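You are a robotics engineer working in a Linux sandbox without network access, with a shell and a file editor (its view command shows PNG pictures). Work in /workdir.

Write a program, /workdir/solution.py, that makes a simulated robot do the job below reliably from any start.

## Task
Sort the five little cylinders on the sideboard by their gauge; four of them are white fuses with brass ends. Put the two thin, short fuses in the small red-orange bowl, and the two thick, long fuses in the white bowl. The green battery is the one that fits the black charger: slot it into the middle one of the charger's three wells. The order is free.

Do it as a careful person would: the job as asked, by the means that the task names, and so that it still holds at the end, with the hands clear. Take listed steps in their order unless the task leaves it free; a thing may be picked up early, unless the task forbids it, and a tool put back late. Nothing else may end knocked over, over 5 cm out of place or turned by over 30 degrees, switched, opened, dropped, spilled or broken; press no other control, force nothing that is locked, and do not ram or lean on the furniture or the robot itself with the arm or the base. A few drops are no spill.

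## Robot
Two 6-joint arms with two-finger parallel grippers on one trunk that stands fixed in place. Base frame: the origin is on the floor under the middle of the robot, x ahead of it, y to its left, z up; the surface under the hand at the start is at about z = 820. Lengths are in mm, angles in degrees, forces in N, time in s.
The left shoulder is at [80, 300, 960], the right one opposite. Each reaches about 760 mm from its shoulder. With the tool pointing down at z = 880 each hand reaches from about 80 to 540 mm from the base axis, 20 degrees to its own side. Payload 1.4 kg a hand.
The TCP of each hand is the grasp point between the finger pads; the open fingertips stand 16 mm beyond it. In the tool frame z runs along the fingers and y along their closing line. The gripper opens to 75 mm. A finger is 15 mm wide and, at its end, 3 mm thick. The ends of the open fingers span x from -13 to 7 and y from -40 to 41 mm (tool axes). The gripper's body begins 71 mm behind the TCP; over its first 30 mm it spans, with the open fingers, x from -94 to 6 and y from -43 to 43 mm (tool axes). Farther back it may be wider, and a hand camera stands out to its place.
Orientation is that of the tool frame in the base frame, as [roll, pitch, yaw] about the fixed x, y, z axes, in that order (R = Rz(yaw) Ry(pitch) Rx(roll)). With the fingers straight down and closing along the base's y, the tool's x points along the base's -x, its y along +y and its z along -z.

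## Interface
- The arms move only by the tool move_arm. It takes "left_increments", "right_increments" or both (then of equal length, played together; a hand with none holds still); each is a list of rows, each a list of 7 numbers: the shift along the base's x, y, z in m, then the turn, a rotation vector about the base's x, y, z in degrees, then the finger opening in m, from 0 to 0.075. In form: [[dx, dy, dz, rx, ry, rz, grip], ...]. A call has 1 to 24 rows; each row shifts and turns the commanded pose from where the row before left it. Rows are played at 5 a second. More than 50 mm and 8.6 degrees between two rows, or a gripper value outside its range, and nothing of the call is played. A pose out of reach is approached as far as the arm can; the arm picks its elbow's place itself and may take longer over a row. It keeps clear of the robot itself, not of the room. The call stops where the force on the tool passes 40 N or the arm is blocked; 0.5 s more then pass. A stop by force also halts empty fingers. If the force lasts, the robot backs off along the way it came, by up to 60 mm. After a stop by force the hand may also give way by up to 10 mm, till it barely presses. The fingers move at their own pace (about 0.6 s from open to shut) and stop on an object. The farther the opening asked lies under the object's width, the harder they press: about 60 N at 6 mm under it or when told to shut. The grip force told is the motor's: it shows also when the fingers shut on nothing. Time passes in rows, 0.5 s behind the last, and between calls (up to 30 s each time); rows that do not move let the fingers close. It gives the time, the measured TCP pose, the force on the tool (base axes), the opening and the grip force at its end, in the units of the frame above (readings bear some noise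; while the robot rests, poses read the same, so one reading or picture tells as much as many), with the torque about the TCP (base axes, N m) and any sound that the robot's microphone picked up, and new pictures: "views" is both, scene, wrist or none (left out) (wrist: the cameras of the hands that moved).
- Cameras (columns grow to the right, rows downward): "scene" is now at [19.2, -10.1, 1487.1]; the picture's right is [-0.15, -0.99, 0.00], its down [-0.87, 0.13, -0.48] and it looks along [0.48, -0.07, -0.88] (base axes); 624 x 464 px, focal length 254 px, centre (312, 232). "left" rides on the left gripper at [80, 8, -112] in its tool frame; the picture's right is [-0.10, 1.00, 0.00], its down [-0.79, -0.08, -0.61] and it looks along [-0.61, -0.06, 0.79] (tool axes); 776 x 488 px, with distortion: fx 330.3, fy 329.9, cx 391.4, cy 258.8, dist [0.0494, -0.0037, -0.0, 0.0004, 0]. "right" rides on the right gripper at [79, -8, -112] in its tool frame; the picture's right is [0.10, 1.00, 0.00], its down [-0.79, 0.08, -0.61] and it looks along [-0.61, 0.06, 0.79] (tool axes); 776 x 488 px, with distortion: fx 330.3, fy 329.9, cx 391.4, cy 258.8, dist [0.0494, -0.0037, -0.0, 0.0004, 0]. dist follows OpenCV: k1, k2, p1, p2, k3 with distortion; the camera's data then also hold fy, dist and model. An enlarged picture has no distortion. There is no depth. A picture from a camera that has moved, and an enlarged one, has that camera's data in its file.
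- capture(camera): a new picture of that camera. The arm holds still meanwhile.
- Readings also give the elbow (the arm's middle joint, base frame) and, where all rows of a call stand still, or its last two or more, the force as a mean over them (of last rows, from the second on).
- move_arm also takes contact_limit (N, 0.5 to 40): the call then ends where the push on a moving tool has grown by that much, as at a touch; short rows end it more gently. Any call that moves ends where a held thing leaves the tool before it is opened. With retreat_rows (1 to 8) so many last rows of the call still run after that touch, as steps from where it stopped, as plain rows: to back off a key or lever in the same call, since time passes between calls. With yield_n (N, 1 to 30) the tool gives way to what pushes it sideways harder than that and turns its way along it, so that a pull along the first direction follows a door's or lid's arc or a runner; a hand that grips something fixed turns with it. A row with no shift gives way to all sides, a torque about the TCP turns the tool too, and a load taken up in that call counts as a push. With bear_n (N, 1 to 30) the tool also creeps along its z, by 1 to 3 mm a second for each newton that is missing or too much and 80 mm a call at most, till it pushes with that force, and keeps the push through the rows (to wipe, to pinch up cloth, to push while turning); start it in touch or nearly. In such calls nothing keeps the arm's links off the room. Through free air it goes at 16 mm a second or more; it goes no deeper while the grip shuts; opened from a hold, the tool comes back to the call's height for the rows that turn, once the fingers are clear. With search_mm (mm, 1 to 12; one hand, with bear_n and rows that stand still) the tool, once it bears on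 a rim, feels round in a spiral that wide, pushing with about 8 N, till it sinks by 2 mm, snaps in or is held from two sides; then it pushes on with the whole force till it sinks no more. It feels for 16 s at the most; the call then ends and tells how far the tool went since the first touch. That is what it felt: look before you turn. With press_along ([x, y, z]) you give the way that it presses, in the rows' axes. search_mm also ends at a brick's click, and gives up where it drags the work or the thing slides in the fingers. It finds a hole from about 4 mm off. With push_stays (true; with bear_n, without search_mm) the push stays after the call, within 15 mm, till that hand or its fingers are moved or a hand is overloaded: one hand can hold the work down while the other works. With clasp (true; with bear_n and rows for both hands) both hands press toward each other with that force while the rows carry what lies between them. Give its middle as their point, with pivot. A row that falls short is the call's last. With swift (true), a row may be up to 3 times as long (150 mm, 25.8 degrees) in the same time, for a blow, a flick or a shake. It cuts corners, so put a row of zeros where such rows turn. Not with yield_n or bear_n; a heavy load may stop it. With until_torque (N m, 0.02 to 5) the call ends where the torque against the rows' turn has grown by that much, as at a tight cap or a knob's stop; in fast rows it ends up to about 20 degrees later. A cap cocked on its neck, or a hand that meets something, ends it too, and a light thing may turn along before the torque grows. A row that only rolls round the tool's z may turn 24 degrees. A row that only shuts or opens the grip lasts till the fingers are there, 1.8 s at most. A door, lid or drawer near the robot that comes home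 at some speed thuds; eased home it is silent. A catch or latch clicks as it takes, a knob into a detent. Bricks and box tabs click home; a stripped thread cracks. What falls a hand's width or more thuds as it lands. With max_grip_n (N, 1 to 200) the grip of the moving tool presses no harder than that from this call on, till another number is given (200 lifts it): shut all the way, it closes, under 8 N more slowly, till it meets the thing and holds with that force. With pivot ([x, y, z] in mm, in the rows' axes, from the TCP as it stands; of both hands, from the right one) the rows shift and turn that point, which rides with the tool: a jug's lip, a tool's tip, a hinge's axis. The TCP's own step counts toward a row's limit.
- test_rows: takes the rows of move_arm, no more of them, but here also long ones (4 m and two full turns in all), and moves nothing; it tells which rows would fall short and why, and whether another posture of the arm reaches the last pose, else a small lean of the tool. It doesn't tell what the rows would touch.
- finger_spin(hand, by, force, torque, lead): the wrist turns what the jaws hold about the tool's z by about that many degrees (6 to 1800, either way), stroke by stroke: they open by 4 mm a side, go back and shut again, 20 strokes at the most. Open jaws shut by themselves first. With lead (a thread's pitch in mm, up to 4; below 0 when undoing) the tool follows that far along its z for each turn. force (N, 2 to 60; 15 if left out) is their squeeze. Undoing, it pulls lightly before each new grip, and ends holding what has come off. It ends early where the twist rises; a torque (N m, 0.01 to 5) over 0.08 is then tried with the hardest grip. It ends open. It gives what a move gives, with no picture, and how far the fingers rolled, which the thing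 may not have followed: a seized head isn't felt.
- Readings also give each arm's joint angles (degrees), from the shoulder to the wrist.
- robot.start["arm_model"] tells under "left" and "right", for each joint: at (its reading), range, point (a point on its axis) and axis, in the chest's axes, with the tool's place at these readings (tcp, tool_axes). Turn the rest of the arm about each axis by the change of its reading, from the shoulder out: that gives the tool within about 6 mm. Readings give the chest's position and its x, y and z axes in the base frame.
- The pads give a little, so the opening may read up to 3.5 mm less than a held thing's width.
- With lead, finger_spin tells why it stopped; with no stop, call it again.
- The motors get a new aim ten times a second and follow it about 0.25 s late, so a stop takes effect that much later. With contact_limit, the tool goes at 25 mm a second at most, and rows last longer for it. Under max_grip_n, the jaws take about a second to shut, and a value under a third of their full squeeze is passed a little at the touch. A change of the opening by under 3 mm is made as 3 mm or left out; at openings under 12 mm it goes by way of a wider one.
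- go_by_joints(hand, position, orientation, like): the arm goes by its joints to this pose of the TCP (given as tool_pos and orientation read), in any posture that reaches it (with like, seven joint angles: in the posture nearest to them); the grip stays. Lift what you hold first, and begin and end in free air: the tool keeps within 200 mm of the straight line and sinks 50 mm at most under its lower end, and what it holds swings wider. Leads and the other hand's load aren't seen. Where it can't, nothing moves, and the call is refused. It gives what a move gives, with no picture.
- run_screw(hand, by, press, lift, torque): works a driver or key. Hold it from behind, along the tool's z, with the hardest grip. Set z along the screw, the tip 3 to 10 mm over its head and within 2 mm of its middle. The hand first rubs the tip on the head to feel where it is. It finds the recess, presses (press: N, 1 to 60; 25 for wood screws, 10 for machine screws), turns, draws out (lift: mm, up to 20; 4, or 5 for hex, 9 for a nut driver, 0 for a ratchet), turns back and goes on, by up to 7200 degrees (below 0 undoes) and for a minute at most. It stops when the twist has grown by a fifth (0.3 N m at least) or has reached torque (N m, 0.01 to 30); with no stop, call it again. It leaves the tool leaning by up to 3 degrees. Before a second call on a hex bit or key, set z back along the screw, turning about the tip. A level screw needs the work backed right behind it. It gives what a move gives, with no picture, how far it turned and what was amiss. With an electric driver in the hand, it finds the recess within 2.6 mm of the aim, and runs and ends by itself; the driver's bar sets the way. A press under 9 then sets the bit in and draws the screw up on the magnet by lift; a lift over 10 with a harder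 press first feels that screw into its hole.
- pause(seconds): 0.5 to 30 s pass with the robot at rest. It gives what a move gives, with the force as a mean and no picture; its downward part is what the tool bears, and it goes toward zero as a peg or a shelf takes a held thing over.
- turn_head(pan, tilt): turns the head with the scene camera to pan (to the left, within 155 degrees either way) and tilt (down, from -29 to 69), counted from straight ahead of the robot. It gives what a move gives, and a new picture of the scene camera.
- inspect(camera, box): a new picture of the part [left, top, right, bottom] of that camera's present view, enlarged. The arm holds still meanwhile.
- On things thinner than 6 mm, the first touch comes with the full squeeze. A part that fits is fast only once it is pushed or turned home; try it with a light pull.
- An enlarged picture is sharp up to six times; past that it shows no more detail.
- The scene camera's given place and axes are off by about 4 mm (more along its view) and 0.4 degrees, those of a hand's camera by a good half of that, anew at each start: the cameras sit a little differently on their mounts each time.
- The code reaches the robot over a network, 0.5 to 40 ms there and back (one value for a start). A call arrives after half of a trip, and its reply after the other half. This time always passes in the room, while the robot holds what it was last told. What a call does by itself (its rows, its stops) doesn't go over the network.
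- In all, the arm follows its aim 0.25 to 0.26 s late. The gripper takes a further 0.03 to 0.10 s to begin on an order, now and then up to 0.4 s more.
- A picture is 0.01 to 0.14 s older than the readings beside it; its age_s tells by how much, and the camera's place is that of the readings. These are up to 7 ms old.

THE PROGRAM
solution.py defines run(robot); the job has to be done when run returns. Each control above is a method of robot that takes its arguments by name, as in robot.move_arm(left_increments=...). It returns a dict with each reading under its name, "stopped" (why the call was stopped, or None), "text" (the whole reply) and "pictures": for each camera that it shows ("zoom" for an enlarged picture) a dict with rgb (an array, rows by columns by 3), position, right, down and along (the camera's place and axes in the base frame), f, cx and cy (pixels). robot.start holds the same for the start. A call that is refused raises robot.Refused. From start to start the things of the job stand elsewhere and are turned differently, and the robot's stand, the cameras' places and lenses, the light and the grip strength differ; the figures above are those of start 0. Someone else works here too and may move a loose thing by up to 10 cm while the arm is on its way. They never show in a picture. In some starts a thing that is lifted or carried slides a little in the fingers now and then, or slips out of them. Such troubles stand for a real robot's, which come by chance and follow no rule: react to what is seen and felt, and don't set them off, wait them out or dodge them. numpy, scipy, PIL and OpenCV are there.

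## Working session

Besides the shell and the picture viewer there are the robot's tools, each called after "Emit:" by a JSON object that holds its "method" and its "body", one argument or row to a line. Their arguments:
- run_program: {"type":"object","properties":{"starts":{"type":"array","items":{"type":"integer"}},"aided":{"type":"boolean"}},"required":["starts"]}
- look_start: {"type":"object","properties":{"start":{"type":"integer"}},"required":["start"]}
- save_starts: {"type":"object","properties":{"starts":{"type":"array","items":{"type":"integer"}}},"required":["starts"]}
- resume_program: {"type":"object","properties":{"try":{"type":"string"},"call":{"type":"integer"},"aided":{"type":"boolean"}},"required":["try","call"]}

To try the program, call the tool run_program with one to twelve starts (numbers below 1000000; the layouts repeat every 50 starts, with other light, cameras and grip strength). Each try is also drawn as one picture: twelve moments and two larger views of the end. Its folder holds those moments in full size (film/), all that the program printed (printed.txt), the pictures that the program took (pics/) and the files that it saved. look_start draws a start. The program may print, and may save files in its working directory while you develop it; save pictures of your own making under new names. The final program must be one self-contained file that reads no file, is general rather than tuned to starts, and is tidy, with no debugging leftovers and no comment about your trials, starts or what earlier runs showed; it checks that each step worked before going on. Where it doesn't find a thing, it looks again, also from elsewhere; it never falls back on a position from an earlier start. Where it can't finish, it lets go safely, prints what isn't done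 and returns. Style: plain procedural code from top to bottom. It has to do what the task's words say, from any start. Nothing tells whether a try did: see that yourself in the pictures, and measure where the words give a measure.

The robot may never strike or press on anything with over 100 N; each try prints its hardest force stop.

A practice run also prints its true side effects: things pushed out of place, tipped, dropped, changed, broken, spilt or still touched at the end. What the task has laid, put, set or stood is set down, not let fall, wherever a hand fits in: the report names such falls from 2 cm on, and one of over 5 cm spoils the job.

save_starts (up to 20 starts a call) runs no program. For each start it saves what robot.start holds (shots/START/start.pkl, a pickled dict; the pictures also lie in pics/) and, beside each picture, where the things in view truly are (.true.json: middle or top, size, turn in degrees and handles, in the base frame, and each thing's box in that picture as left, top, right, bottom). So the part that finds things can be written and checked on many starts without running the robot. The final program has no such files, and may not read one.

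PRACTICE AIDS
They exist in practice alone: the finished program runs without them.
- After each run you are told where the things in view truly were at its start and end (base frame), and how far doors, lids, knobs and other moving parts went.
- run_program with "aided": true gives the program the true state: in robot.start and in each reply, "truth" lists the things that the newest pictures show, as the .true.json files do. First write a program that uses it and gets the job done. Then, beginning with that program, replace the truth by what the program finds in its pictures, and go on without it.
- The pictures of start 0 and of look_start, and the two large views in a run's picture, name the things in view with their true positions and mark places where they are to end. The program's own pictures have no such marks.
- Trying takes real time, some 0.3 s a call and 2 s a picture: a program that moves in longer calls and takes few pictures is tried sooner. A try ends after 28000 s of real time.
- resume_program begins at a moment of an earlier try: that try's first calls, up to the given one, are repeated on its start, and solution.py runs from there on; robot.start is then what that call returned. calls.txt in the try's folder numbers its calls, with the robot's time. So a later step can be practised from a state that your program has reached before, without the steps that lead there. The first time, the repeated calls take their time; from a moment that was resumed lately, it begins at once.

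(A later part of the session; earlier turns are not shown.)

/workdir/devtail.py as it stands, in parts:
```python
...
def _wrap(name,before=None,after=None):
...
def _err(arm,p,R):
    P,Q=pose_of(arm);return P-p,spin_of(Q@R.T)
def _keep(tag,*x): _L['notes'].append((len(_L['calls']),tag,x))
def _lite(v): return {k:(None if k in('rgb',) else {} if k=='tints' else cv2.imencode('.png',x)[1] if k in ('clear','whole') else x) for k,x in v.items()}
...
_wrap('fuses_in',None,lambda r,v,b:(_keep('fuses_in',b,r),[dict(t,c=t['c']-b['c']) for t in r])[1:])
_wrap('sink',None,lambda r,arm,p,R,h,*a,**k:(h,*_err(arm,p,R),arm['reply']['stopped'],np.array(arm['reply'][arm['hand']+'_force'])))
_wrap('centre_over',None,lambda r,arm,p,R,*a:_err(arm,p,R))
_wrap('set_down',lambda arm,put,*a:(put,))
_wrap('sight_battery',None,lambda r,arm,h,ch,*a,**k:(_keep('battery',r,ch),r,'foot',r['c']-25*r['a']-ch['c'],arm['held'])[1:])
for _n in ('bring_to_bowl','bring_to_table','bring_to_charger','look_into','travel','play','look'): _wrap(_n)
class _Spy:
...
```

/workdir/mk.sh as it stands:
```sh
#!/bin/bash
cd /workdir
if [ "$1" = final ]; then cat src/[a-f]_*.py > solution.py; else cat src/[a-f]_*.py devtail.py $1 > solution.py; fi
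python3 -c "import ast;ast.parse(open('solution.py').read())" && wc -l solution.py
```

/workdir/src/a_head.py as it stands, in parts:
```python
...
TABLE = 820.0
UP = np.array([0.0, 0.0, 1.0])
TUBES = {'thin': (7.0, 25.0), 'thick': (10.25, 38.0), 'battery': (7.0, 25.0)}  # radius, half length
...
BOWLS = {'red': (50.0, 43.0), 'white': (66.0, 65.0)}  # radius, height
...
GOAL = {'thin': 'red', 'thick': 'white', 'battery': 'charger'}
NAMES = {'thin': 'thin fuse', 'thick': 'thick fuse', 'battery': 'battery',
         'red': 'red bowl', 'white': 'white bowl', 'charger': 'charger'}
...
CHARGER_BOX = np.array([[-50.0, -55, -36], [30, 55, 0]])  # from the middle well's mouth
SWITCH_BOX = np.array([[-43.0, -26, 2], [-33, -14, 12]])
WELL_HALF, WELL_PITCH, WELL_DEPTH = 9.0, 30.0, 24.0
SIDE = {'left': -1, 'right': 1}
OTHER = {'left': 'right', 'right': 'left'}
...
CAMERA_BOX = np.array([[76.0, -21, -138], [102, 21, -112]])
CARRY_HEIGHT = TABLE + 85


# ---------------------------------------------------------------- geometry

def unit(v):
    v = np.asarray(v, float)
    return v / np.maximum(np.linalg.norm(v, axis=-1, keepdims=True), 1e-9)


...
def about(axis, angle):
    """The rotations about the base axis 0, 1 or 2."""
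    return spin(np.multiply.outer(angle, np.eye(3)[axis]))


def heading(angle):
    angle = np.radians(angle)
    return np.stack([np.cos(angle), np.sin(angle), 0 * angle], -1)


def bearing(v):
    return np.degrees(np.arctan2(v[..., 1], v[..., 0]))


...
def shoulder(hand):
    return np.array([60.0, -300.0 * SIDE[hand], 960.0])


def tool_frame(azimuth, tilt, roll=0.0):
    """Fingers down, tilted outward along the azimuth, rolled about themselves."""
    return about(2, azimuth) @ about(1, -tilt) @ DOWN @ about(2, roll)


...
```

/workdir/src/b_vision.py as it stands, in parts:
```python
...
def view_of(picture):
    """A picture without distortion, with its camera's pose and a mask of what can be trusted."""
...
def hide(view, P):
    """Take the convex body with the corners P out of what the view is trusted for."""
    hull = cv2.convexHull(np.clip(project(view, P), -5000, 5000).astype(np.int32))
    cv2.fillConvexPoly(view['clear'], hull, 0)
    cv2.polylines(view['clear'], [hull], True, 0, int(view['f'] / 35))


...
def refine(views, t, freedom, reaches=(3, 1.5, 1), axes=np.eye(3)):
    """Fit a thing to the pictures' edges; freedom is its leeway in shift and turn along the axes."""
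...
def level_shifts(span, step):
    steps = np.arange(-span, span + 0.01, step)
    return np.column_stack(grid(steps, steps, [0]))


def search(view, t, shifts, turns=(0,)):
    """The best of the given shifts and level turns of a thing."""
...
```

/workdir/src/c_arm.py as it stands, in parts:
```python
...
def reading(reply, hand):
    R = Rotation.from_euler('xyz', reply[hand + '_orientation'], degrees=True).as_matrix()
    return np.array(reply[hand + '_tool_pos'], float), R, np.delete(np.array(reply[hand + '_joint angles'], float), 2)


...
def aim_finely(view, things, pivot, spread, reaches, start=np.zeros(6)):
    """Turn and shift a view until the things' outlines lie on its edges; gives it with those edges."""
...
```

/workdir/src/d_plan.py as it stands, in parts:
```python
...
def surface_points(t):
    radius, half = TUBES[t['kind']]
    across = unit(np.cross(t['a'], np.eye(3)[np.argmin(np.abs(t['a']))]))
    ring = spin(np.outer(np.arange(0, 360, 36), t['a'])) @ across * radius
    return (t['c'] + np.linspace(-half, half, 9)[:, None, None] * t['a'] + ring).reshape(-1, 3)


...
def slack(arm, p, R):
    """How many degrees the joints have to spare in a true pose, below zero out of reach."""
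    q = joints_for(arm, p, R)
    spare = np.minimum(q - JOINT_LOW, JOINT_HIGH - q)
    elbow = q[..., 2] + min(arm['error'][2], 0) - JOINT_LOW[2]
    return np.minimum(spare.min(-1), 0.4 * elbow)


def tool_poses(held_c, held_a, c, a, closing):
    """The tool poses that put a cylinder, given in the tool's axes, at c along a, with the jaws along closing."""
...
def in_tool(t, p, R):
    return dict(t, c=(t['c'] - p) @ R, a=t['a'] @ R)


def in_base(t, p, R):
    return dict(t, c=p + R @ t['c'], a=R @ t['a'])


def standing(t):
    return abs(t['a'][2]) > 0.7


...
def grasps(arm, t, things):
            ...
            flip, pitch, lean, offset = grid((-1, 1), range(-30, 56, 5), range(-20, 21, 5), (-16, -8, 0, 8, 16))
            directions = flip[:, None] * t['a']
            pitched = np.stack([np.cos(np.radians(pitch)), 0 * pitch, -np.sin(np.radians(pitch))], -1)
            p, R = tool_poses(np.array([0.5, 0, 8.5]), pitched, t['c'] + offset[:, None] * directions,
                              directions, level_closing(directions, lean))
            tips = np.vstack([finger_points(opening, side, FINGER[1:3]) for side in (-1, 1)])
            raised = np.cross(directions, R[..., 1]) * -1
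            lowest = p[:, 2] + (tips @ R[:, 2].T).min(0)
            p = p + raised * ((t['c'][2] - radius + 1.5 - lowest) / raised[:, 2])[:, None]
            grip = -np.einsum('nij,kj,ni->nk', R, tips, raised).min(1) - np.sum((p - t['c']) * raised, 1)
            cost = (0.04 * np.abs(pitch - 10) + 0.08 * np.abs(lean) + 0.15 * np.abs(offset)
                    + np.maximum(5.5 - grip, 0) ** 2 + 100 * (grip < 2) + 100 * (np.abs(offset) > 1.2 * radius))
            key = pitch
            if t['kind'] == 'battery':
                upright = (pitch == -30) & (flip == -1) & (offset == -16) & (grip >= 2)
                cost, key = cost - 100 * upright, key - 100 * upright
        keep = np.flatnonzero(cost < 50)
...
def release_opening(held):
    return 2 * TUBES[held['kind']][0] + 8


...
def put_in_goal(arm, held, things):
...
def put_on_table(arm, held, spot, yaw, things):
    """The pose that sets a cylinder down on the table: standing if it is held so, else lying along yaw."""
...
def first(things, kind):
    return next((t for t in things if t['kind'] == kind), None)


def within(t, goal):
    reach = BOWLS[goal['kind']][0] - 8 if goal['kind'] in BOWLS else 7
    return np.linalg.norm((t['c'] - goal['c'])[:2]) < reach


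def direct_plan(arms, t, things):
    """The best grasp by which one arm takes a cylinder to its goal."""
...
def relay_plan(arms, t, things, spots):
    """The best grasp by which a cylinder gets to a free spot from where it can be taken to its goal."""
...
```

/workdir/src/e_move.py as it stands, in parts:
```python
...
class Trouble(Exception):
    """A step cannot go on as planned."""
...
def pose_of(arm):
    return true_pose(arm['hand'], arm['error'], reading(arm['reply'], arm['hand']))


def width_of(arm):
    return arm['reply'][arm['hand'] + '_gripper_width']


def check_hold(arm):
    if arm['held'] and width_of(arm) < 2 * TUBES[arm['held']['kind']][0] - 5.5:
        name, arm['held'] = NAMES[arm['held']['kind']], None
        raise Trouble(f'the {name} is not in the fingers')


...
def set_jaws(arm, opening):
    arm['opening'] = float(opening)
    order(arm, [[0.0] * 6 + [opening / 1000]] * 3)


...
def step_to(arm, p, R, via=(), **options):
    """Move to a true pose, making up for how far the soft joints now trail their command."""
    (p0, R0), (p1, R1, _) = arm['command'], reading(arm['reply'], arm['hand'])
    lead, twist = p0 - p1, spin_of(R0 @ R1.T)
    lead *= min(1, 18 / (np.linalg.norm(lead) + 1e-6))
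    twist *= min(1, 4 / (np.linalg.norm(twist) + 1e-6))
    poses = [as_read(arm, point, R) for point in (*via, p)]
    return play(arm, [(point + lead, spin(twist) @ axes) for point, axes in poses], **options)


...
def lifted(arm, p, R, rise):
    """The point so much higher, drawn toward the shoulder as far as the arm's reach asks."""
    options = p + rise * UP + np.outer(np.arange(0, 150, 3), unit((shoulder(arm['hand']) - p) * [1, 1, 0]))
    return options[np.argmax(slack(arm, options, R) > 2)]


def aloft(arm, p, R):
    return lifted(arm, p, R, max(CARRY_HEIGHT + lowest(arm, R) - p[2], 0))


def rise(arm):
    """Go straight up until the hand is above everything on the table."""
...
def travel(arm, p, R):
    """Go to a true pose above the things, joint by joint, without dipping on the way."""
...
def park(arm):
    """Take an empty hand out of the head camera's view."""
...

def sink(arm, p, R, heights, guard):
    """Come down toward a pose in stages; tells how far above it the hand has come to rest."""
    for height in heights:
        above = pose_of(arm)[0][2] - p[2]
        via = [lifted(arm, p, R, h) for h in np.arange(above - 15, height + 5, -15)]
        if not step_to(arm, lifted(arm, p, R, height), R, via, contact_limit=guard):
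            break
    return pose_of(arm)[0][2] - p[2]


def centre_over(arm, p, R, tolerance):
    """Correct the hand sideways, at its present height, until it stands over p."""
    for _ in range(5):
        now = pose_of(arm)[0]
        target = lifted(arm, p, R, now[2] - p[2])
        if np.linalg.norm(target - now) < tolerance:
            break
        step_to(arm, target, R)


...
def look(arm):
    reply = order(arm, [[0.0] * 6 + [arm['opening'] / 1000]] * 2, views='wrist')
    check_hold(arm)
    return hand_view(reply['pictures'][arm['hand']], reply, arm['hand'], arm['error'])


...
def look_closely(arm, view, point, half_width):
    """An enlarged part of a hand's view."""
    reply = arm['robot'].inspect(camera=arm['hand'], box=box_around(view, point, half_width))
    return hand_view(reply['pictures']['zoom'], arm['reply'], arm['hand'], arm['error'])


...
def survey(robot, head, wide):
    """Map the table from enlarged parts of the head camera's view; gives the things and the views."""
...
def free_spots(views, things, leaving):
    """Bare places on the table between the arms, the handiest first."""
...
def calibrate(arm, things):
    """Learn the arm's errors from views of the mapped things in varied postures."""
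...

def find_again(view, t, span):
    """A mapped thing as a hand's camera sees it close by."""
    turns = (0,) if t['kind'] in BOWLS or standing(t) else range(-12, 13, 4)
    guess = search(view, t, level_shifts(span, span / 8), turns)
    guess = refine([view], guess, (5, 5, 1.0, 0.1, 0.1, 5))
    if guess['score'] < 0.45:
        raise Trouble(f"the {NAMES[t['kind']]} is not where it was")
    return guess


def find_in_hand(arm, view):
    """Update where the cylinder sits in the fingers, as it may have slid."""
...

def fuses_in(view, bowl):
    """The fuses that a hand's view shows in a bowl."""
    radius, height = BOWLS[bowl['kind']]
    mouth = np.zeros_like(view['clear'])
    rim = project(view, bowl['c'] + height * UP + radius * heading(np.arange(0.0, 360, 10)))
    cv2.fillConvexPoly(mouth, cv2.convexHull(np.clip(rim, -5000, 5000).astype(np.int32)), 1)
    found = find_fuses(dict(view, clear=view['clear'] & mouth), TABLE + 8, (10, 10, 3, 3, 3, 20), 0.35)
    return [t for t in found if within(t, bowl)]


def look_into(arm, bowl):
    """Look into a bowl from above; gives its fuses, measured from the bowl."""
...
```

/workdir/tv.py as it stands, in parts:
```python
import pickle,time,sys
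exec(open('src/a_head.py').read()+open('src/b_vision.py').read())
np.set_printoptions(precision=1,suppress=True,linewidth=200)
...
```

View /workdir/start0/pics/000_scene.png

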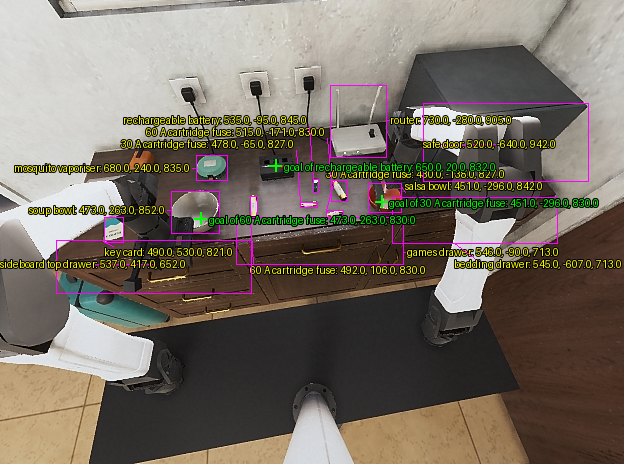

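```bash
cd /workdir && cp -r src src_008 && python3 - <<'EOF'
import re
def sub(f,a,b):
    s=open(f).read(); assert s.count(a)==1,(f,a,s.count(a)); open(f,'w').write(s.replace(a,b))
sub('src/a_head.py',"SWITCH_BOX = np.array([[-43.0, -26, 2], [-33, -14, 12]])","SWITCH_BOX = np.array([[-42.0, -26, 2], [-34, -14, 12]])")
sub('src/a_head.py',"CARRY_HEIGHT = TABLE + 85\n","CARRY_HEIGHT = TABLE + 85\nTOUCH = 20.0  # N; the joints' friction alone can read as less than this\nLEASH = 18.0  # how far the command may lead the soft arm\n")
sub('src/e_move.py',"lead *= min(1, 18 / (np.linalg.norm(lead) + 1e-6))","lead *= min(1, LEASH / (np.linalg.norm(lead) + 1e-6))")
sub('src/e_move.py','''def sink(arm, p, R, heights, guard):''','''def sink(arm, p, R, heights):''')
sub('src/e_move.py','''R, via, contact_limit=guard):''','''R, via, contact_limit=TOUCH):''')
sub('src/e_move.py','''def find_again(view, t, span):
    """A mapped thing as a hand's camera sees it close by."""
    turns = (0,) if t['kind'] in BOWLS or standing(t) else range(-12, 13, 4)
    guess = search(view, t, level_shifts(span, span / 8), turns)
    guess = refine([view], guess, (5, 5, 1.0, 0.1, 0.1, 5))
''','''def find_again(view, t, span):
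    """A mapped thing as a hand's camera sees it close by, within span of where it was."""
    turns = (0,) if t['kind'] in BOWLS or standing(t) else range(-12, 13, 4)
    shifts = level_shifts(span, min(span / 8, 3))
    guess = search(view, t, shifts, turns)
    guess = refine([view], guess, (5, 5, 1.5, 0.1, 0.1, 5))
''')
sub('src/d_plan.py',"t['c'][2] - radius + 1.5 - lowest","t['c'][2] - radius + 1.0 - lowest")
EOF
cat > src/f_job.py <<'EOF'


# ---------------------------------------------------------------- the job

def viewpoint(arm, point, p, R):
    """A place above the things, at or behind p, from where the hand's camera has the point well in view."""
    p = aloft(arm, p, R)
    while (point - p) @ R[:, 0] > 80 - 0.22 * ((point - p) @ R[:, 2] + 112):
        back = p - 10 * unit(R[:, 2] * [1, 1, 0])
        if slack(arm, back, R) < 3 or np.linalg.norm(back - point) > 230:
            break
        p = back
    return p


def pick(arm, plan):
    """Take a cylinder, aiming by two views of the hand's camera."""
    t, p, R = plan['thing'], plan['p'], plan['R']
    name = NAMES[t['kind']]
    arm['opening'] = plan['opening']
    travel(arm, viewpoint(arm, t['c'], p, R), R)
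    for close in (False, True):
        seen = find_again(look(arm), t, 6 if close else 12)
        if close and standing(t):
            seen['c'] = t['c'] + R[:, 1] * ((seen['c'] - t['c']) @ R[:, 1])
        turn = about(2, 0.0 if standing(t) else bearing(seen['a']) - bearing(t['a']))
        p, R, t = seen['c'] + turn @ (p - t['c']), turn @ R, seen
        if not close:
            travel(arm, aloft(arm, p, R), R)
            if sink(arm, p, R, [38]) > 55:
                raise Trouble(f'something is in the way above the {name}')
    centre_over(arm, p, R, 1.5)
    sink(arm, p, R, [22])
    centre_over(arm, p, R, 1.5)
    if touch_down(arm, p, R, 0.8) > 4:
        raise Trouble(f'the fingers do not get down to the {name}')
    set_jaws(arm, 0)
    held = in_tool(dict(t, a=t['a'] * np.sign(plan['held']['a'] @ (t['a'] @ R))), *pose_of(arm))
    arm['held'] = dict(held, c=held['c'] * [1, 0, 1], a=unit(held['a'] * [1, 0, 1]))
    arm['origin'] = pose_of(arm)
    check_hold(arm)
    rise(arm)


def let_go(arm):
    held, arm['held'] = arm['held'], None
    set_jaws(arm, max(release_opening(held), width_of(arm) + 9))
    rise(arm)


def set_down(arm, p, R, leeway):
    """Lower what is held to its place and let go, provided it got that low."""
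    travel(arm, aloft(arm, p, R), R)
    centre_over(arm, p, R, 2.5)
    sink(arm, p, R, [30])
    if touch_down(arm, p, R, 1.5) > leeway:
        raise Trouble(f"the {NAMES[arm['held']['kind']]} meets something on its way down")
    let_go(arm)


def hover_over_goal(arm, things):
    """Carry what is held above its goal, following the goal if that has been moved; gives the view and the map."""
    for _ in range(4):
        goal = first(things, GOAL[arm['held']['kind']])
        put = put_in_goal(arm, arm['held'], things)
        if put is None:
            raise Trouble(f"the {NAMES[goal['kind']]} is out of reach")
        travel(arm, aloft(arm, put['p'], put['R']), put['R'])
        view = look(arm)
        hide(view, surface_points(find_in_hand(arm, view)))
        if goal['kind'] not in BOWLS:
            return view, things
        try:
            seen = find_again(view, goal, 12)
        except Trouble:
            seen = find_again(view, goal, 120)
        shift = seen['c'] - goal['c']
        things = [dict(t, c=t['c'] + shift) if t is goal or t['kind'] in TUBES and within(t, goal) else t
                  for t in things]
        if np.linalg.norm(shift) < 15:
            return view, things
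    raise Trouble(f"the {NAMES[goal['kind']]} is not seen in a steady place")


def bring_to_bowl(arm, things):
    """Lay the held fuse into its bowl; gives the bowl as last seen."""
    view, things = hover_over_goal(arm, things)
    bowl = first(things, GOAL[arm['held']['kind']])
    inside = max(tubes_in(view, bowl), [t for t in things if t['kind'] in TUBES and within(t, bowl)], key=len)
    put = put_in_goal(arm, arm['held'], [bowl] + inside + [t for t in things if not within(t, bowl)])
    if put is None:
        raise Trouble(f"there is no room in the {NAMES[bowl['kind']]}")
    set_down(arm, put['p'], put['R'], 15)
    return bowl


def bring_to_table(arm, spot, yaw, things):
    put = put_on_table(arm, arm['held'], spot, yaw, things)
    if put:
        travel(arm, aloft(arm, put['p'], put['R']), put['R'])
        find_in_hand(arm, look(arm))
        put = put_on_table(arm, arm['held'], spot, yaw, things)
    if put is None:
        raise Trouble('the free place on the table is out of reach')
    set_down(arm, put['p'], put['R'], 8)


def sight_battery(arm, helper, charger):
    """Measure the held battery against the wells, from the holding hand and from the other one."""
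    p, R = pose_of(arm)
    battery = in_base(arm['held'], p, R)
    views = []
    for one in (arm, helper):
        view = look_closely(one, look(one), charger['c'] + 18 * UP, 62)
        unmasked = view['whole'] if one is arm else view['clear'].copy()
        hide(view, surface_points(battery))
        view, _ = aim_finely(view, [charger], charger['c'], np.repeat([4.0, 0.5], 3), (6, 4, 2, 1))
        views.append(dict(view, clear=unmasked))
    battery = refine(views, battery, (4, 4, 4, 2, 6, 2), (4, 2, 1, 0.7), R)
    arm['held'] = in_tool(battery, p, R)
    return battery


def over_well(arm, charger, closing):
    """The pose that holds the battery upright with its foot in the middle well's mouth."""
    return tool_poses(arm['held']['c'], arm['held']['a'], charger['c'] + 25 * UP, UP, closing)


def feed_in(arm, p, R, depth):
    """Feed the battery from the pose p down into the well, keeping it centred; tells how deep it got."""
    for _ in range(30):
        offset = pose_of(arm)[0] - p
        if offset[2] < 1 - depth or pressing(arm):
            break
        astray = np.hypot(*offset[:2]) > 1.0 and -1 < offset[2] < 4
        step = 0.0 if astray else 3.0 if offset[2] > -4 else 7.0
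        if not step_to(arm, p + max(offset[2] - step, -depth) * UP, R, contact_limit=TOUCH):
            break
    return p[2] - pose_of(arm)[0][2]


def bring_to_charger(arm, helper, things):
    _, things = hover_over_goal(arm, things)
    charger = first(things, 'charger')
    R = pose_of(arm)[1]
    closing = unit(R[:, 1] * [1, 1, 0])
    outward = bearing(R[:, 2]) - 60 * SIDE[arm['hand']]
    R = tool_frame(outward, 28.0)
    helper['opening'] = 75.0
    travel(helper, lifted(helper, charger['c'] - 170 * heading(outward), R, 125), R)
    for _ in range(3):
        for height in (20, 7):
            p, R = over_well(arm, charger, closing)
            sink(arm, p, R, [height + 10, height])
            centre_over(arm, p, R, 1.0)
            sight_battery(arm, helper, charger)
        put = put_in_goal(arm, arm['held'], things)
        if put is None:
            raise Trouble('the battery has slid too far in the fingers')
        p, R = over_well(arm, charger, closing)
        centre_over(arm, p, R, 0.7)
        if feed_in(arm, p, R, charger['c'][2] + 25 - put['thing']['c'][2]) > 11:
            let_go(arm)
            return
        rise(arm)
    raise Trouble('the battery does not go into the well')


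def choose(arms, loose, things, views):
    """The handiest next step."""
    plans = []
    for t in loose:
        plan = direct_plan(arms, t, things)
        if plan is None or plan['cost'] > 9:
            plans.append(relay_plan(arms, t, things, free_spots(views, things, t)))
        plans.append(plan)
    return min(filter(None, plans), key=lambda plan: plan['cost'] - 4 * (plan['thing']['kind'] == 'battery'), default=None)


def run(robot):
    arms = {hand: {'robot': robot, 'hand': hand, 'reply': robot.start, 'command': reading(robot.start, hand)[:2],
                   'error': np.zeros(15), 'calibrated': False, 'opening': 75.0, 'held': None} for hand in SIDE}
    for arm in arms.values():
        park(arm)
    head = view_of(robot.turn_head(pan=0, tilt=52)['pictures']['scene'])
    contents = {kind: [] for kind in BOWLS}
    for _ in range(14):
        try:
            for arm in arms.values():
                if arm['held']:
                    set_down(arm, *arm['origin'], 15)
                park(arm)
            things, views = survey(robot, head, False)
            fresh = [arm for arm in arms.values() if not arm['calibrated']]
            for arm in fresh:
                calibrate(arm, things)
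                park(arm)
            if fresh:
                continue
            loose = [t for t in things if t['kind'] in TUBES and not t.get('in_well')]
            things += [dict(t, c=t['c'] + bowl['c']) for bowl in things if bowl['kind'] in BOWLS
                       for t in contents[bowl['kind']]]
            plan = choose(list(arms.values()), loose, things, views)
            if plan is None:
                break
            arm, t = arms[plan['hand']], plan['thing']
            pick(arm, plan)
            things = [u for u in things if u is not t]
            if plan['relay']:
                bring_to_table(arm, *plan['relay'], things)
            elif t['kind'] == 'battery':
                bring_to_charger(arm, arms[OTHER[arm['hand']]], things)
            else:
                bowl = bring_to_bowl(arm, things)
                nearer = min(arms.values(), key=lambda one: np.linalg.norm(bowl['c'] - shoulder(one['hand'])))
                if nearer is not arm:
                    park(arm)
                contents[bowl['kind']] = look_into(nearer, bowl)
        except Trouble as trouble:
            print('Trouble:', trouble)
EOF
python3 - <<'EOF'
def sub(f,a,b):
    s=open(f).read(); assert s.count(a)>=1,(f,a,s.count(a)); open(f,'w').write(s.replace(a,b))
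sub('/workdir/src/e_move.py','''def centre_over(arm''','''def pressing(arm):
    """Whether the hand stays behind a command that leads it downward by more than friction explains."""
    return reading(arm['reply'], arm['hand'])[0][2] - arm['command'][0][2] > LEASH - 1


def touch_down(arm, p, R, tolerance):
    """Come down the last stretch to a pose, or until something bears the hand; tells how far above it is."""
    left = sink(arm, p, R, [8])
    for _ in range(4):
        if left < tolerance or pressing(arm) or arm['reply']['stopped']:
            break
        left = sink(arm, p, R, [0])
    return left


def centre_over(arm''')
sub('/workdir/src/e_move.py','fuses_in','tubes_in')
sub('/workdir/devtail.py','fuses_in','tubes_in')
sub('/workdir/devtail.py',"""(h,*_err(arm,p,R),arm['reply']['stopped'],np.array(arm['reply'][arm['hand']+'_force'])))""","""(h,*_err(arm,p,R),*_lead(arm)))
_wrap('feed_in',None,lambda r,arm,p,R,d:(d,r,*_err(arm,p,R),*_lead(arm)))""")
sub('/workdir/devtail.py',"def _keep(","def _lead(arm): return 'lead',arm['command'][0]-reading(arm['reply'],arm['hand'])[0],'F',np.array(arm['reply'][arm['hand']+'_force'])\ndef _keep(")
sub('/workdir/devtail.py',"_wrap('set_down',lambda arm,put,*a:(put,))","_wrap('set_down',lambda arm,p,R,*a:(in_base(arm['held'],p,R),R[:,2]))")
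sub('/workdir/devtail.py',"'look_into','travel'","'hover_over_goal','look_into','travel'")
EOF
./mk.sh
```

```text
1433 solution.py
```

Emit:
{"method": "run_program", "body": {
  "starts": [0],
  "aided": true
}}

```text
start 0: the program ran to its end; ended at 509 s after 246 calls; force stops 0; side effects: none; picture: runs/009_start0/film.png
truly, at the start (base frame, mm): 30 A cartridge fuse middle [430.0, -138.0, 827.0], turned 7.0 degrees; salsa bowl middle [451.0, -296.0, 842.0], turned -140.0 degrees; 30 A cartridge fuse middle [478.0, -65.0, 827.0], turned -3.0 degrees; 60 A cartridge fuse middle [515.0, -171.0, 830.0], turned -75.0 degrees; soup bowl middle [473.0, 263.0, 852.0], turned 18.0 degrees; 60 A cartridge fuse middle [492.0, 106.0, 830.0], turned -92.0 degrees; rechargeable battery middle [535.0, -95.0, 845.0], turned -120.0 degrees; charger well 2 top [650.0, 20.0, 832.0], turned -90.0 degrees; key card middle [490.0, 530.0, 821.0], turned 102.0 degrees; games drawer middle [546.0, -90.0, 713.0], slid to 0.0 (shut 0.0, open 312.0); router middle [730.0, -280.0, 905.0], turned -90.0 degrees; sideboard top drawer middle [537.0, 417.0, 652.0], slid to 0.0 (shut 0.0, open 312.0); charger switch middle [612.0, 0.0, 863.0], slid to 0.0 (shut 0.0, open 14.0); safe door middle [520.0, -640.0, 942.0], turned to 0.0 degrees (shut 0.0, open 100.0); mosquito vaporiser middle [680.0, 240.0, 835.0], turned -90.0 degrees; bedding drawer middle [545.0, -607.0, 713.0], slid to 0.0 (shut 0.0, open 312.0)
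truly, at the end (base frame, mm): 30 A cartridge fuse middle [451.0, -283.0, 834.0], turned -91.0 degrees; salsa bowl middle [451.0, -296.0, 842.0], turned -139.0 degrees; 30 A cartridge fuse middle [451.0, -308.0, 834.0], turned -90.0 degrees; 60 A cartridge fuse middle [468.0, 245.0, 844.0], turned 80.0 degrees; soup bowl middle [473.0, 263.0, 852.0], turned 18.0 degrees; 60 A cartridge fuse middle [474.0, 264.0, 839.0], turned -101.0 degrees; rechargeable battery middle [650.0, 20.0, 857.0], turned -115.0 degrees; charger well 2 top [650.0, 20.0, 832.0], turned -90.0 degrees; key card middle [490.0, 530.0, 821.0], turned 102.0 degrees; safe key 1 middle [509.0, -576.0, 970.0], slid to -0.0 (shut 0.0, open 2.0); safe key 4 middle [509.0, -576.0, 938.0], slid to -0.0 (shut 0.0, open 2.0); safe key 7 middle [509.0, -576.0, 906.0], slid to -0.0 (shut 0.0, open 2.0); safe key 2 middle [509.0, -610.0, 970.0], slid to -0.0 (shut 0.0, open 2.0); safe key C middle [509.0, -576.0, 874.0], slid to -0.0 (shut 0.0, open 2.0); safe key 5 middle [509.0, -610.0, 938.0], slid to -0.0 (shut 0.0, open 2.0); safe key 8 middle [509.0, -610.0, 906.0], slid to -0.0 (shut 0.0, open 2.0)
truly, parts that move: games drawer slides from 0 (shut) to 312 (open) mm: 0 at the start, 0 to 0 on the way, 0 at the end; sideboard top drawer slides from 0 (shut) to 312 (open) mm: 0 at the start, 0 to 0 on the way, 0 at the end; charger switch slides from 0 (shut) to 14 (open) mm: 0 at the start, 0 to 0 on the way, 0 at the end; safe door turns from 0 (shut) to 100 (open) degrees: 0 at the start, 0 to 0 on the way, 0 at the end; bedding drawer slides from 0 (shut) to 312 (open) mm: 0 at the start, 0 to 0 on the way, 0 at the end; safe key 1 slides from 0 (shut) to 2 (open) mm: -0 at the start, -0 to -0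 on the way, -0 at the end; safe key 4 slides from 0 (shut) to 2 (open) mm: -0 at the start, -0 to -0 on the way, -0 at the end; safe key 7 slides from 0 (shut) to 2 (open) mm: -0 at the start, -0 to -0 on the way, -0 at the end
Trouble: the thick fuse is not where it was
```

```bash
cd /workdir; cat runs/009_start0/out.txt | cut -c1-230
```

```text
  8  survey (<charger [649.1 15.3 856.0] [1.00 0.00 0.00] 0.95> <battery [535.2 -99.7 845.0] [0.00 0.00 1.00] 0.90> <thin [431.0 -143.1 827.0] [0.13 -0.99 -0.00] 0.89> <red [451.2 -301.2 820.0] [0.00 -0.00 1.00] 0.87> <thin [478.9
 23  calibrate left [-0.9 0.2 1.2 -1.4 -0.3 -3.5 -6.5 -13.4 5.1 0.2 -1.1 -0.7 0.1 0.0 0.1]
 39  calibrate right [0.1 0.3 0.5 2.4 -1.1 2.7 12.9 -12.8 2.1 0.6 -0.6 -0.9 -0.0 0.0 0.0]
 44  survey (<charger [649.1 15.3 856.0] [1.00 0.00 0.00] 0.93> <battery [535.2 -99.7 845.0] [0.00 0.00 1.00] 0.90> <thin [431.0 -143.1 827.0] [0.13 -0.99 -0.00] 0.89> <red [451.1 -301.2 820.0] [0.00 -0.00 1.00] 0.86> <thick [516.
 44  choose {hand=right thing=<battery [535.2 -99.7 845.0] [0.00 0.00 1.00] 0.90> p=[532.0 -101.1 863.0] opening=36.00 held=<battery [13.9 0.00 12.0] [-0.87 0.00 -0.50] 0.90> cost=2.54 key=60.00 put_cost=2.33 relay=None}
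 46  find_again <battery [534.6 -99.3 844.6] [-0.00 0.00 1.00] 0.96> d [-0.60 0.43 -0.35]
 48  sink (38) [0.82 3.1 41.0] [0.07 0.04 0.04] lead [2.1 -5.4 -5.7] F [1.3 -0.50 2.5]
 49  find_again <battery [537.0 -98.3 844.1] [-0.00 0.00 1.00] 0.99> d [2.3 0.96 -0.54]
 50  centre_over [0.34 -1.4 38.4] [-0.13 0.26 -0.14]
 51  sink (22) [0.65 -0.72 24.9] [-0.04 -0.03 -0.22] lead [1.1 -3.2 -6.0] F [-0.50 0.30 2.1]
 51  centre_over [0.65 -0.72 24.9] [-0.04 -0.03 -0.22]
 52  sink (8) [-0.54 -1.0 7.3] [-0.08 0.06 -0.22] lead [1.7 -2.2 -5.3] F [-0.70 0.90 2.4]
 53  sink (0) [0.20 0.06 -0.94] [0.15 -0.16 0.05] lead [1.5 -2.2 -4.3] F [0.60 0.80 2.1]
 55  pick <battery [13.3 0.00 11.2] [-0.87 0.00 -0.50] 0.99> 12.40
 58 >find_in_hand <battery [13.3 0.00 11.2] [-0.87 0.00 -0.50] 0.99>
 58  find_in_hand <battery [13.7 1.5 8.4] [-0.86 0.01 -0.50] 0.75>
 61  sink (30 20) [-0.69 0.70 18.8] [-0.05 0.15 0.05] lead [2.8 -0.77 -7.7] F [-2.5 -0.20 1.1]
 61  centre_over [-0.69 0.70 18.8] [-0.05 0.15 0.05]
 65  sight_battery <battery [650.3 14.9 898.6] [0.01 0.01 1.00] 0.97> foot [0.97 -0.64 17.6] <battery [14.1 -0.35 10.0] [-0.87 0.01 -0.49] 0.97>
 67  sink (17 7) [-1.3 -0.75 2.8] [-0.22 0.43 -0.01] lead [2.9 0.03 -0.59] F [2.7 1.5 0.20]
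 68  centre_over [-0.25 0.90 3.1] [0.28 -0.08 0.35]
 72  sight_battery <battery [648.8 16.4 884.0] [-0.02 0.00 1.00] 0.73> foot [0.21 0.96 3.0] <battery [14.2 -0.24 10.0] [-0.86 0.03 -0.51] 0.73>
 75  centre_over [0.29 0.05 6.3] [-0.01 -0.05 -0.10]
 83  feed_in 23.00 24.12 [-0.20 0.11 -24.1] [0.01 -0.05 0.10] lead [2.5 -2.5 -6.8] F [-2.5 -1.7 1.7]
 92  survey (<battery [648.2 15.3 857.0] [0.00 0.00 1.00] 1.90> <thin [431.0 -143.0 827.0] [0.12 -0.99 -0.00] 0.89> <red [451.2 -301.2 820.0] [0.00 -0.00 1.00] 0.86> <thick [516.5 -176.2 830.2] [-0.97 -0.25 0.00] 0.84> <white [472
 92  choose {hand=left thing=<thick [492.9 101.4 830.2] [1.00 -0.04 -0.00] 0.72> p=[491.9 101.4 837.9] opening=42.50 held=<thick [0.37 0.00 7.8] [0.98 -0.00 -0.17] 0.72> cost=0.00 key=10.00 put_cost=0.00 relay=None}
 95  find_again <thick [488.1 100.6 829.8] [1.00 -0.05 -0.00] 0.90> d [-4.8 -0.78 -0.39]
 97  sink (38) [1.8 -1.2 43.7] [-0.39 -0.57 0.19] lead [3.6 -1.2 1.1] F [8.9 -4.0 1.1]
 98  find_again <thick [487.9 100.5 829.3] [1.00 -0.05 -0.00] 0.84> d [-0.23 -0.09 -0.54]
 99  centre_over [0.62 -1.0 43.9] [-0.20 -0.26 0.34]
100  sink (22) [-0.74 0.24 26.0] [-0.01 -0.27 -0.33] lead [4.0 -0.28 -2.7] F [-2.0 1.5 1.5]
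100  centre_over [-0.74 0.24 26.0] [-0.01 -0.27 -0.33]
101  sink (8) [0.80 -0.71 11.7] [-0.19 -0.77 -0.27] lead [3.2 0.43 -6.3] F [-1.2 0.90 0.80]
102  sink (0) [-0.92 0.53 -1.3] [0.18 0.24 -0.10] lead [4.1 -0.12 -5.0] F [0.00 0.60 1.8]
104  pick <thick [-0.60 -0.00 6.6] [0.99 0.00 -0.17] 0.84> 19.20
106 >find_in_hand <thick [-0.60 -0.00 6.6] [0.99 0.00 -0.17] 0.84>
106  find_in_hand <thick [-1.5 0.30 10.1] [0.99 -0.00 -0.15] 0.56>
106  find_again <white [465.6 259.9 818.8] [-0.00 -0.00 1.00] 0.80> d [-6.6 2.1 -1.2]
106  tubes_in ()
106 >set_down <thick [465.6 259.9 842.8] [-1.00 0.10 -0.00] 0.56> [0.15 -0.02 -0.99]
109  centre_over [-2.2 0.15 68.1] [0.24 0.38 0.28]
110  sink (30) [2.4 -0.02 39.3] [0.07 -1.2 -0.03] lead [3.1 -0.23 -4.9] F [0.00 -0.10 2.4]
111  sink (8) [0.31 -0.10 8.1] [-0.18 -0.01 -0.28] lead [2.8 -0.13 -5.0] F [0.80 -0.30 0.70]
112  sink (0) [-0.18 -0.30 -1.1] [-0.18 -0.01 -0.08] lead [2.9 0.16 -3.9] F [0.50 -0.40 1.5]
116  find_again <white [467.3 260.1 817.7] [-0.00 0.00 1.00] 0.88> d [1.6 0.22 -1.1]
116  tubes_in (<thick [0.75 0.31 20.0] [0.98 -0.19 0.00] 0.80>)
120  survey (<battery [648.2 15.3 857.0] [0.00 0.00 1.00] 1.90> <thin [431.0 -143.1 827.0] [0.13 -0.99 -0.00] 0.89> <red [451.1 -301.2 820.0] [0.00 -0.00 1.00] 0.86> <thick [516.4 -176.2 830.2] [-0.97 -0.25 0.00] 0.84> <charger [6
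120  choose {hand=right thing=<thin [431.0 -143.1 827.0] [0.13 -0.99 -0.00] 0.89> p=[431.2 -144.1 838.0] opening=36.00 held=<thin [0.94 -0.00 11.0] [0.98 0.00 -0.17] 0.89> cost=1.40 key=10.00 put_cost=1.40 relay=None}
123  find_again <thin [429.1 -144.2 827.0] [0.14 -0.99 -0.00] 0.94> d [-2.0 -1.1 -0.04]
125  sink (38) [-0.40 0.22 41.7] [-0.23 -0.32 0.63] lead [1.9 -1.7 -4.1] F [-2.4 -0.40 1.6]
126  find_again <thin [429.2 -144.4 826.6] [0.13 -0.99 0.00] 0.93> d [0.12 -0.19 -0.40]
126  centre_over [-0.61 0.51 42.1] [-0.23 -0.32 0.87]
127  sink (22) [0.15 0.76 21.9] [0.23 -0.13 0.46] lead [1.9 -2.6 -4.0] F [-1.1 0.40 1.2]
127  centre_over [0.15 0.76 21.9] [0.23 -0.13 0.46]
128  sink (8) [0.10 0.23 7.8] [0.18 -0.03 -0.22] lead [1.7 -2.8 -3.8] F [0.10 0.20 1.9]
129  sink (0) [0.33 0.19 0.33] [-0.01 0.43 -0.14] lead [1.4 -3.0 -4.0] F [0.00 -1.4 1.2]
131  pick <thin [2.0 0.00 11.2] [0.98 -0.00 -0.18] 0.93> 12.70
133 >find_in_hand <thin [2.0 0.00 11.2] [0.98 -0.00 -0.18] 0.93>
133  find_in_hand <thin [2.5 1.5 11.7] [0.98 -0.00 -0.19] 0.64>
133  find_again <red [449.8 -304.4 818.8] [0.00 0.00 1.00] 0.81> d [-1.3 -3.2 -1.2]
133  tubes_in ()
133 >set_down <thin [449.9 -297.4 834.8] [-1.00 0.01 -0.00] 0.64> [0.19 -0.00 -0.98]
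135  centre_over [-0.53 0.92 72.2] [-0.11 0.09 -0.13]
136  sink (30) [1.1 -0.05 37.3] [-0.06 -1.3 -0.33] lead [2.5 -3.7 -2.4] F [1.3 0.20 1.8]
137  sink (8) [0.62 -0.36 9.6] [-0.00 -0.10 -0.31] lead [2.0 -3.3 -4.0] F [0.30 1.1 0.40]
138  sink (0) [0.98 -0.36 -1.1] [-0.08 -0.11 0.07] lead [0.98 -2.9 -3.0] F [-0.30 0.00 1.4]
142  find_again <red [449.6 -304.3 818.6] [0.00 -0.00 1.00] 0.86> d [-0.18 0.16 -0.26]
142  tubes_in (<thin [0.08 5.0 15.8] [-1.00 -0.10 0.01] 0.69>)
146  survey (<battery [648.3 15.3 857.0] [0.00 0.00 1.00] 1.91> <red [451.1 -301.2 820.0] [0.00 -0.00 1.00] 0.86> <thick [516.5 -176.2 830.2] [-0.97 -0.25 0.00] 0.84> <white [472.3 257.8 820.0] [-0.00 0.00 1.00] 0.79> <thin [478.9
146  choose {hand=right thing=<thin [478.9 -70.0 827.0] [-0.05 -1.00 0.00] 0.78> p=[478.8 -71.0 838.0] opening=36.00 held=<thin [0.94 -0.00 11.0] [0.98 0.00 -0.17] 0.78> cost=4.98 key=10.00 put_cost=4.98 relay=None}
149  find_again <thin [477.2 -69.2 827.1] [-0.04 -1.00 -0.00] 0.95> d [-1.7 0.86 0.05]
151  sink (38) [-4.2 -0.75 30.3] [-0.63 1.0 -0.07] lead [3.5 1.7 5.7] F [2.5 1.5 0.10]
152  find_again <thin [476.3 -67.6 826.7] [-0.04 -1.00 -0.00] 0.96> d [-0.92 1.5 -0.31]
153  centre_over [0.03 0.22 28.9] [0.20 0.16 0.21]
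154  sink (22) [0.47 0.59 23.4] [0.30 -0.23 0.14] lead [3.0 0.86 6.0] F [3.3 0.80 0.70]
154  centre_over [0.47 0.59 23.4] [0.30 -0.23 0.14]
155  sink (8) [0.17 1.6 12.7] [0.40 -0.53 0.29] lead [2.8 -0.72 1.1] F [3.8 1.4 0.90]
156  sink (0) [1.3 1.9 6.6] [0.58 -0.72 -0.15] lead [1.6 -2.6 -5.7] F [0.10 0.30 0.60]
157  sink (0) [-0.77 0.15 0.15] [-0.02 0.25 -0.16] lead [2.4 -2.7 -5.8] F [-3.7 -2.2 1.7]
159  pick <thin [1.8 0.00 11.1] [0.98 -0.00 -0.18] 0.96> 12.70
162 >find_in_hand <thin [1.8 0.00 11.1] [0.98 -0.00 -0.18] 0.96>
162  find_in_hand <thin [4.5 1.3 11.5] [0.98 -0.00 -0.20] 0.69>
162  find_again <red [450.0 -304.3 818.9] [0.00 0.00 1.00] 0.79> d [-1.1 -3.2 -1.1]
162  tubes_in (<thin [5.4 5.1 16.1] [-1.00 -0.06 -0.00] 0.45>)
162 >set_down <thin [449.8 -322.5 848.1] [-1.00 0.01 0.00] 0.69> [0.20 -0.00 -0.98]
164  centre_over [-0.58 0.19 58.0] [0.22 0.31 0.13]
165  sink (30) [3.0 0.08 37.8] [-0.10 -1.6 0.15] lead [1.4 -1.7 -1.9] F [0.70 0.30 0.70]
166  sink (8) [0.13 -0.09 8.7] [0.04 -0.00 0.09] lead [1.2 -1.6 -2.5] F [0.90 0.40 0.80]
167  sink (0) [0.31 -0.19 -0.74] [0.04 -0.10 0.09] lead [0.93 -1.4 -1.8] F [-0.50 -0.50 2.2]
171  find_again <red [450.1 -302.5 818.5] [0.00 -0.00 1.00] 0.88> d [0.04 1.9 -0.48]
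171  tubes_in (<thin [-0.06 12.7 15.5] [-1.00 0.03 0.02] 0.78> <thin [-0.51 -11.4 15.7] [1.00 -0.03 -0.01] 0.74>)
175  survey (<battery [648.2 15.3 857.0] [0.00 0.00 1.00] 1.91> <thick [516.4 -176.2 830.2] [-0.97 -0.25 0.00] 0.84> <red [451.1 -301.2 820.0] [0.00 -0.00 1.00] 0.84> <white [472.2 257.8 820.0] [-0.00 0.00 1.00] 0.78> <charger [64
175  choose {hand=right thing=<thick [516.4 -176.2 830.2] [-0.97 -0.25 0.00] 0.84> p=[515.5 -176.4 837.9] opening=42.50 held=<thick [0.37 -0.00 7.8] [0.98 0.00 -0.17] 0.84> cost=8.96 key=10.00 relay=([460.0 0.00 820.0] -36.87)}
177  find_again <thick [514.7 -175.1 829.7] [-0.97 -0.26 0.00] 0.83> d [-1.7 1.1 -0.53]
179  sink (38) [-0.37 0.74 37.9] [0.16 0.16 0.23] lead [0.63 -2.1 -3.7] F [2.6 0.30 1.3]
180 !! TROUBLE in find_again the thick fuse is not where it was
185  survey (<battery [648.2 15.3 857.0] [0.00 0.00 1.00] 1.91> <thick [609.4 -159.7 830.2] [-0.97 -0.25 0.00] 0.96> <red [451.0 -301.1 820.0] [0.00 -0.00 1.00] 0.84> <white [472.3 257.8 820.0] [-0.00 0.00 1.00] 0.78> <charger [64
185  choose {hand=right thing=<thick [609.4 -159.7 830.2] [-0.97 -0.25 0.00] 0.96> p=[606.4 -160.5 838.4] opening=42.50 held=<thick [0.62 0.00 8.8] [0.91 -0.00 -0.42] 0.96> cost=9.56 key=25.00 relay=([460.0 0.00 820.0] -36.87)}
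188  find_again <thick [611.9 -156.4 829.9] [-0.97 -0.25 -0.00] 0.96> d [2.5 3.3 -0.26]
190  sink (38) [-2.2 -0.91 23.2] [-0.37 1.5 0.11] lead [2.0 1.6 10.0] F [10.2 2.3 1.2]
191  find_again <thick [610.4 -155.9 829.2] [-0.97 -0.26 -0.00] 0.82> d [-1.5 0.46 -0.79]
192  centre_over [0.61 0.23 27.0] [-0.01 0.08 -0.29]
193  sink (22) [-0.08 -0.10 19.8] [-0.02 -0.14 -0.04] lead [1.6 1.5 9.2] F [-1.8 -0.60 -1.7]
193  centre_over [-0.08 -0.10 19.8] [-0.02 -0.14 -0.04]
194  sink (8) [0.72 0.48 12.1] [0.07 -0.43 -0.04] lead [0.92 1.1 5.0] F [12.4 3.0 0.60]
195  sink (0) [-0.41 0.44 1.3] [0.04 -0.33 -0.04] lead [1.4 0.65 3.6] F [5.8 0.80 1.2]
196  sink (0) [-0.30 -0.36 3.9] [0.09 -0.21 0.00] lead [1.7 1.0 -0.30] F [-4.7 -1.5 -0.70]
197  sink (0) [0.42 -0.03 3.5] [0.07 -0.43 -0.14] lead [1.3 1.1 -3.9] F [-5.0 -1.7 0.20]
198  sink (0) [1.5 0.74 1.7] [0.11 -0.22 0.30] lead [-0.15 0.34 -5.6] F [-3.7 -1.9 -0.20]
200  pick <thick [2.9 0.00 9.0] [0.91 0.00 -0.42] 0.82> 19.20
202 >find_in_hand <thick [2.9 0.00 9.0] [0.91 0.00 -0.42] 0.82>
202  find_in_hand <thick [5.2 0.53 8.9] [0.90 0.00 -0.43] 0.63>
202 >set_down <thick [460.0 0.00 831.2] [-0.80 0.60 -0.00] 0.63> [0.35 -0.26 -0.90]
204  centre_over [-1.5 0.03 82.9] [0.05 0.15 0.17]
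205  sink (30) [-2.2 -0.65 21.4] [-0.79 0.98 0.08] lead [3.6 0.46 10.0] F [-1.7 -1.3 -1.5]
206  sink (8) [0.31 -0.42 8.8] [0.16 -0.30 -0.04] lead [3.3 0.90 9.1] F [8.3 8.8 -1.3]
207  sink (0) [0.80 0.26 7.0] [0.25 -0.48 -0.04] lead [2.5 0.70 2.0] F [-5.1 -3.8 -1.7]
208  sink (0) [2.9 1.9 6.2] [0.75 -0.85 -0.02] lead [-0.29 -1.1 -4.4] F [0.70 0.70 1.00]
209  sink (0) [-0.57 -0.62 -1.1] [-0.14 0.04 0.04] lead [0.28 -0.50 -3.3] F [-8.5 -9.2 -1.4]
216  survey (<battery [648.2 15.3 857.0] [0.00 0.00 1.00] 1.90> <red [451.0 -301.1 820.0] [0.00 -0.00 1.00] 0.83> <white [472.3 257.8 820.0] [-0.00 0.00 1.00] 0.79> <charger [649.2 15.3 856.0] [1.00 0.00 0.00] 0.76> <thick [460.0 
216  choose {hand=left thing=<thick [460.0 -1.4 830.2] [-0.80 0.60 0.00] 0.73> p=[459.2 -0.83 837.9] opening=42.50 held=<thick [0.37 -0.00 7.8] [0.98 -0.00 -0.17] 0.73> cost=4.66 key=10.00 put_cost=4.66 relay=None}
219  find_again <thick [457.3 -3.5 829.7] [-0.79 0.62 0.00] 0.85> d [-2.7 -2.1 -0.55]
221  sink (38) [-1.3 -0.37 32.6] [0.24 0.70 0.31] lead [2.0 -0.41 7.5] F [-0.70 1.3 -1.8]
222  find_again <thick [457.8 -3.9 829.0] [-0.79 0.61 0.00] 0.81> d [0.54 -0.39 -0.60]
223  centre_over [-0.52 0.75 33.4] [0.04 0.23 -0.22]
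224  sink (22) [1.2 -1.2 24.3] [-0.14 -0.37 -0.28] lead [1.4 -0.01 5.0] F [7.4 -4.0 0.90]
225  centre_over [-0.13 0.02 23.1] [-0.02 -0.21 -0.28]
226  sink (8) [0.86 -0.90 12.9] [-0.33 -0.48 -0.00] lead [0.69 0.86 1.3] F [3.2 -2.8 1.1]
227  sink (0) [1.3 -1.5 5.0] [-0.28 -0.76 -0.06] lead [-0.57 2.3 -3.7] F [7.2 -4.3 0.70]
228  sink (0) [-0.14 0.72 1.3] [0.09 -0.05 0.02] lead [-0.43 1.6 -5.0] F [-3.4 1.9 0.10]
229  sink (0) [-0.86 0.52 0.53] [0.20 0.12 0.02] lead [0.41 1.1 -5.6] F [-5.8 4.2 0.90]
231  pick <thick [0.26 0.00 8.1] [0.99 -0.00 -0.17] 0.81> 19.20
234 >find_in_hand <thick [0.26 0.00 8.1] [0.99 -0.00 -0.17] 0.81>
234  find_in_hand <thick [0.13 0.61 8.8] [0.99 0.00 -0.16] 0.56>
234  find_again <white [465.9 259.9 818.8] [-0.00 -0.00 1.00] 0.83> d [-6.4 2.1 -1.2]
234  tubes_in ()
234 >set_down <thick [465.9 259.9 861.3] [-1.00 0.10 -0.00] 0.56> [0.16 -0.02 -0.99]
235  centre_over [-0.38 -2.1 48.4] [0.08 0.63 -0.21]
236  sink (30) [0.33 0.30 33.6] [0.05 -0.07 0.09] lead [0.06 1.8 1.9] F [4.1 0.00 0.70]
237  sink (8) [-0.96 0.32 12.7] [0.04 -0.58 0.09] lead [1.1 1.5 -2.8] F [1.3 -1.00 0.70]
238  sink (0) [0.42 -0.25 -0.15] [-0.15 -0.17 0.06] lead [0.65 1.7 -2.7] F [-1.8 -0.60 0.70]
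242  find_again <white [467.3 259.1 817.6] [-0.00 0.00 1.00] 0.84> d [1.5 -0.84 -1.2]
242  tubes_in ()
246  survey (<battery [648.2 15.4 857.0] [0.00 0.00 1.00] 1.91> <red [451.0 -301.1 820.0] [0.00 -0.00 1.00] 0.83> <white [472.5 257.6 820.0] [-0.00 0.00 1.00] 0.78> <charger [649.2 15.4 856.0] [1.00 0.00 0.00] 0.75>)
246  choose None
246 cpu 130.00
```

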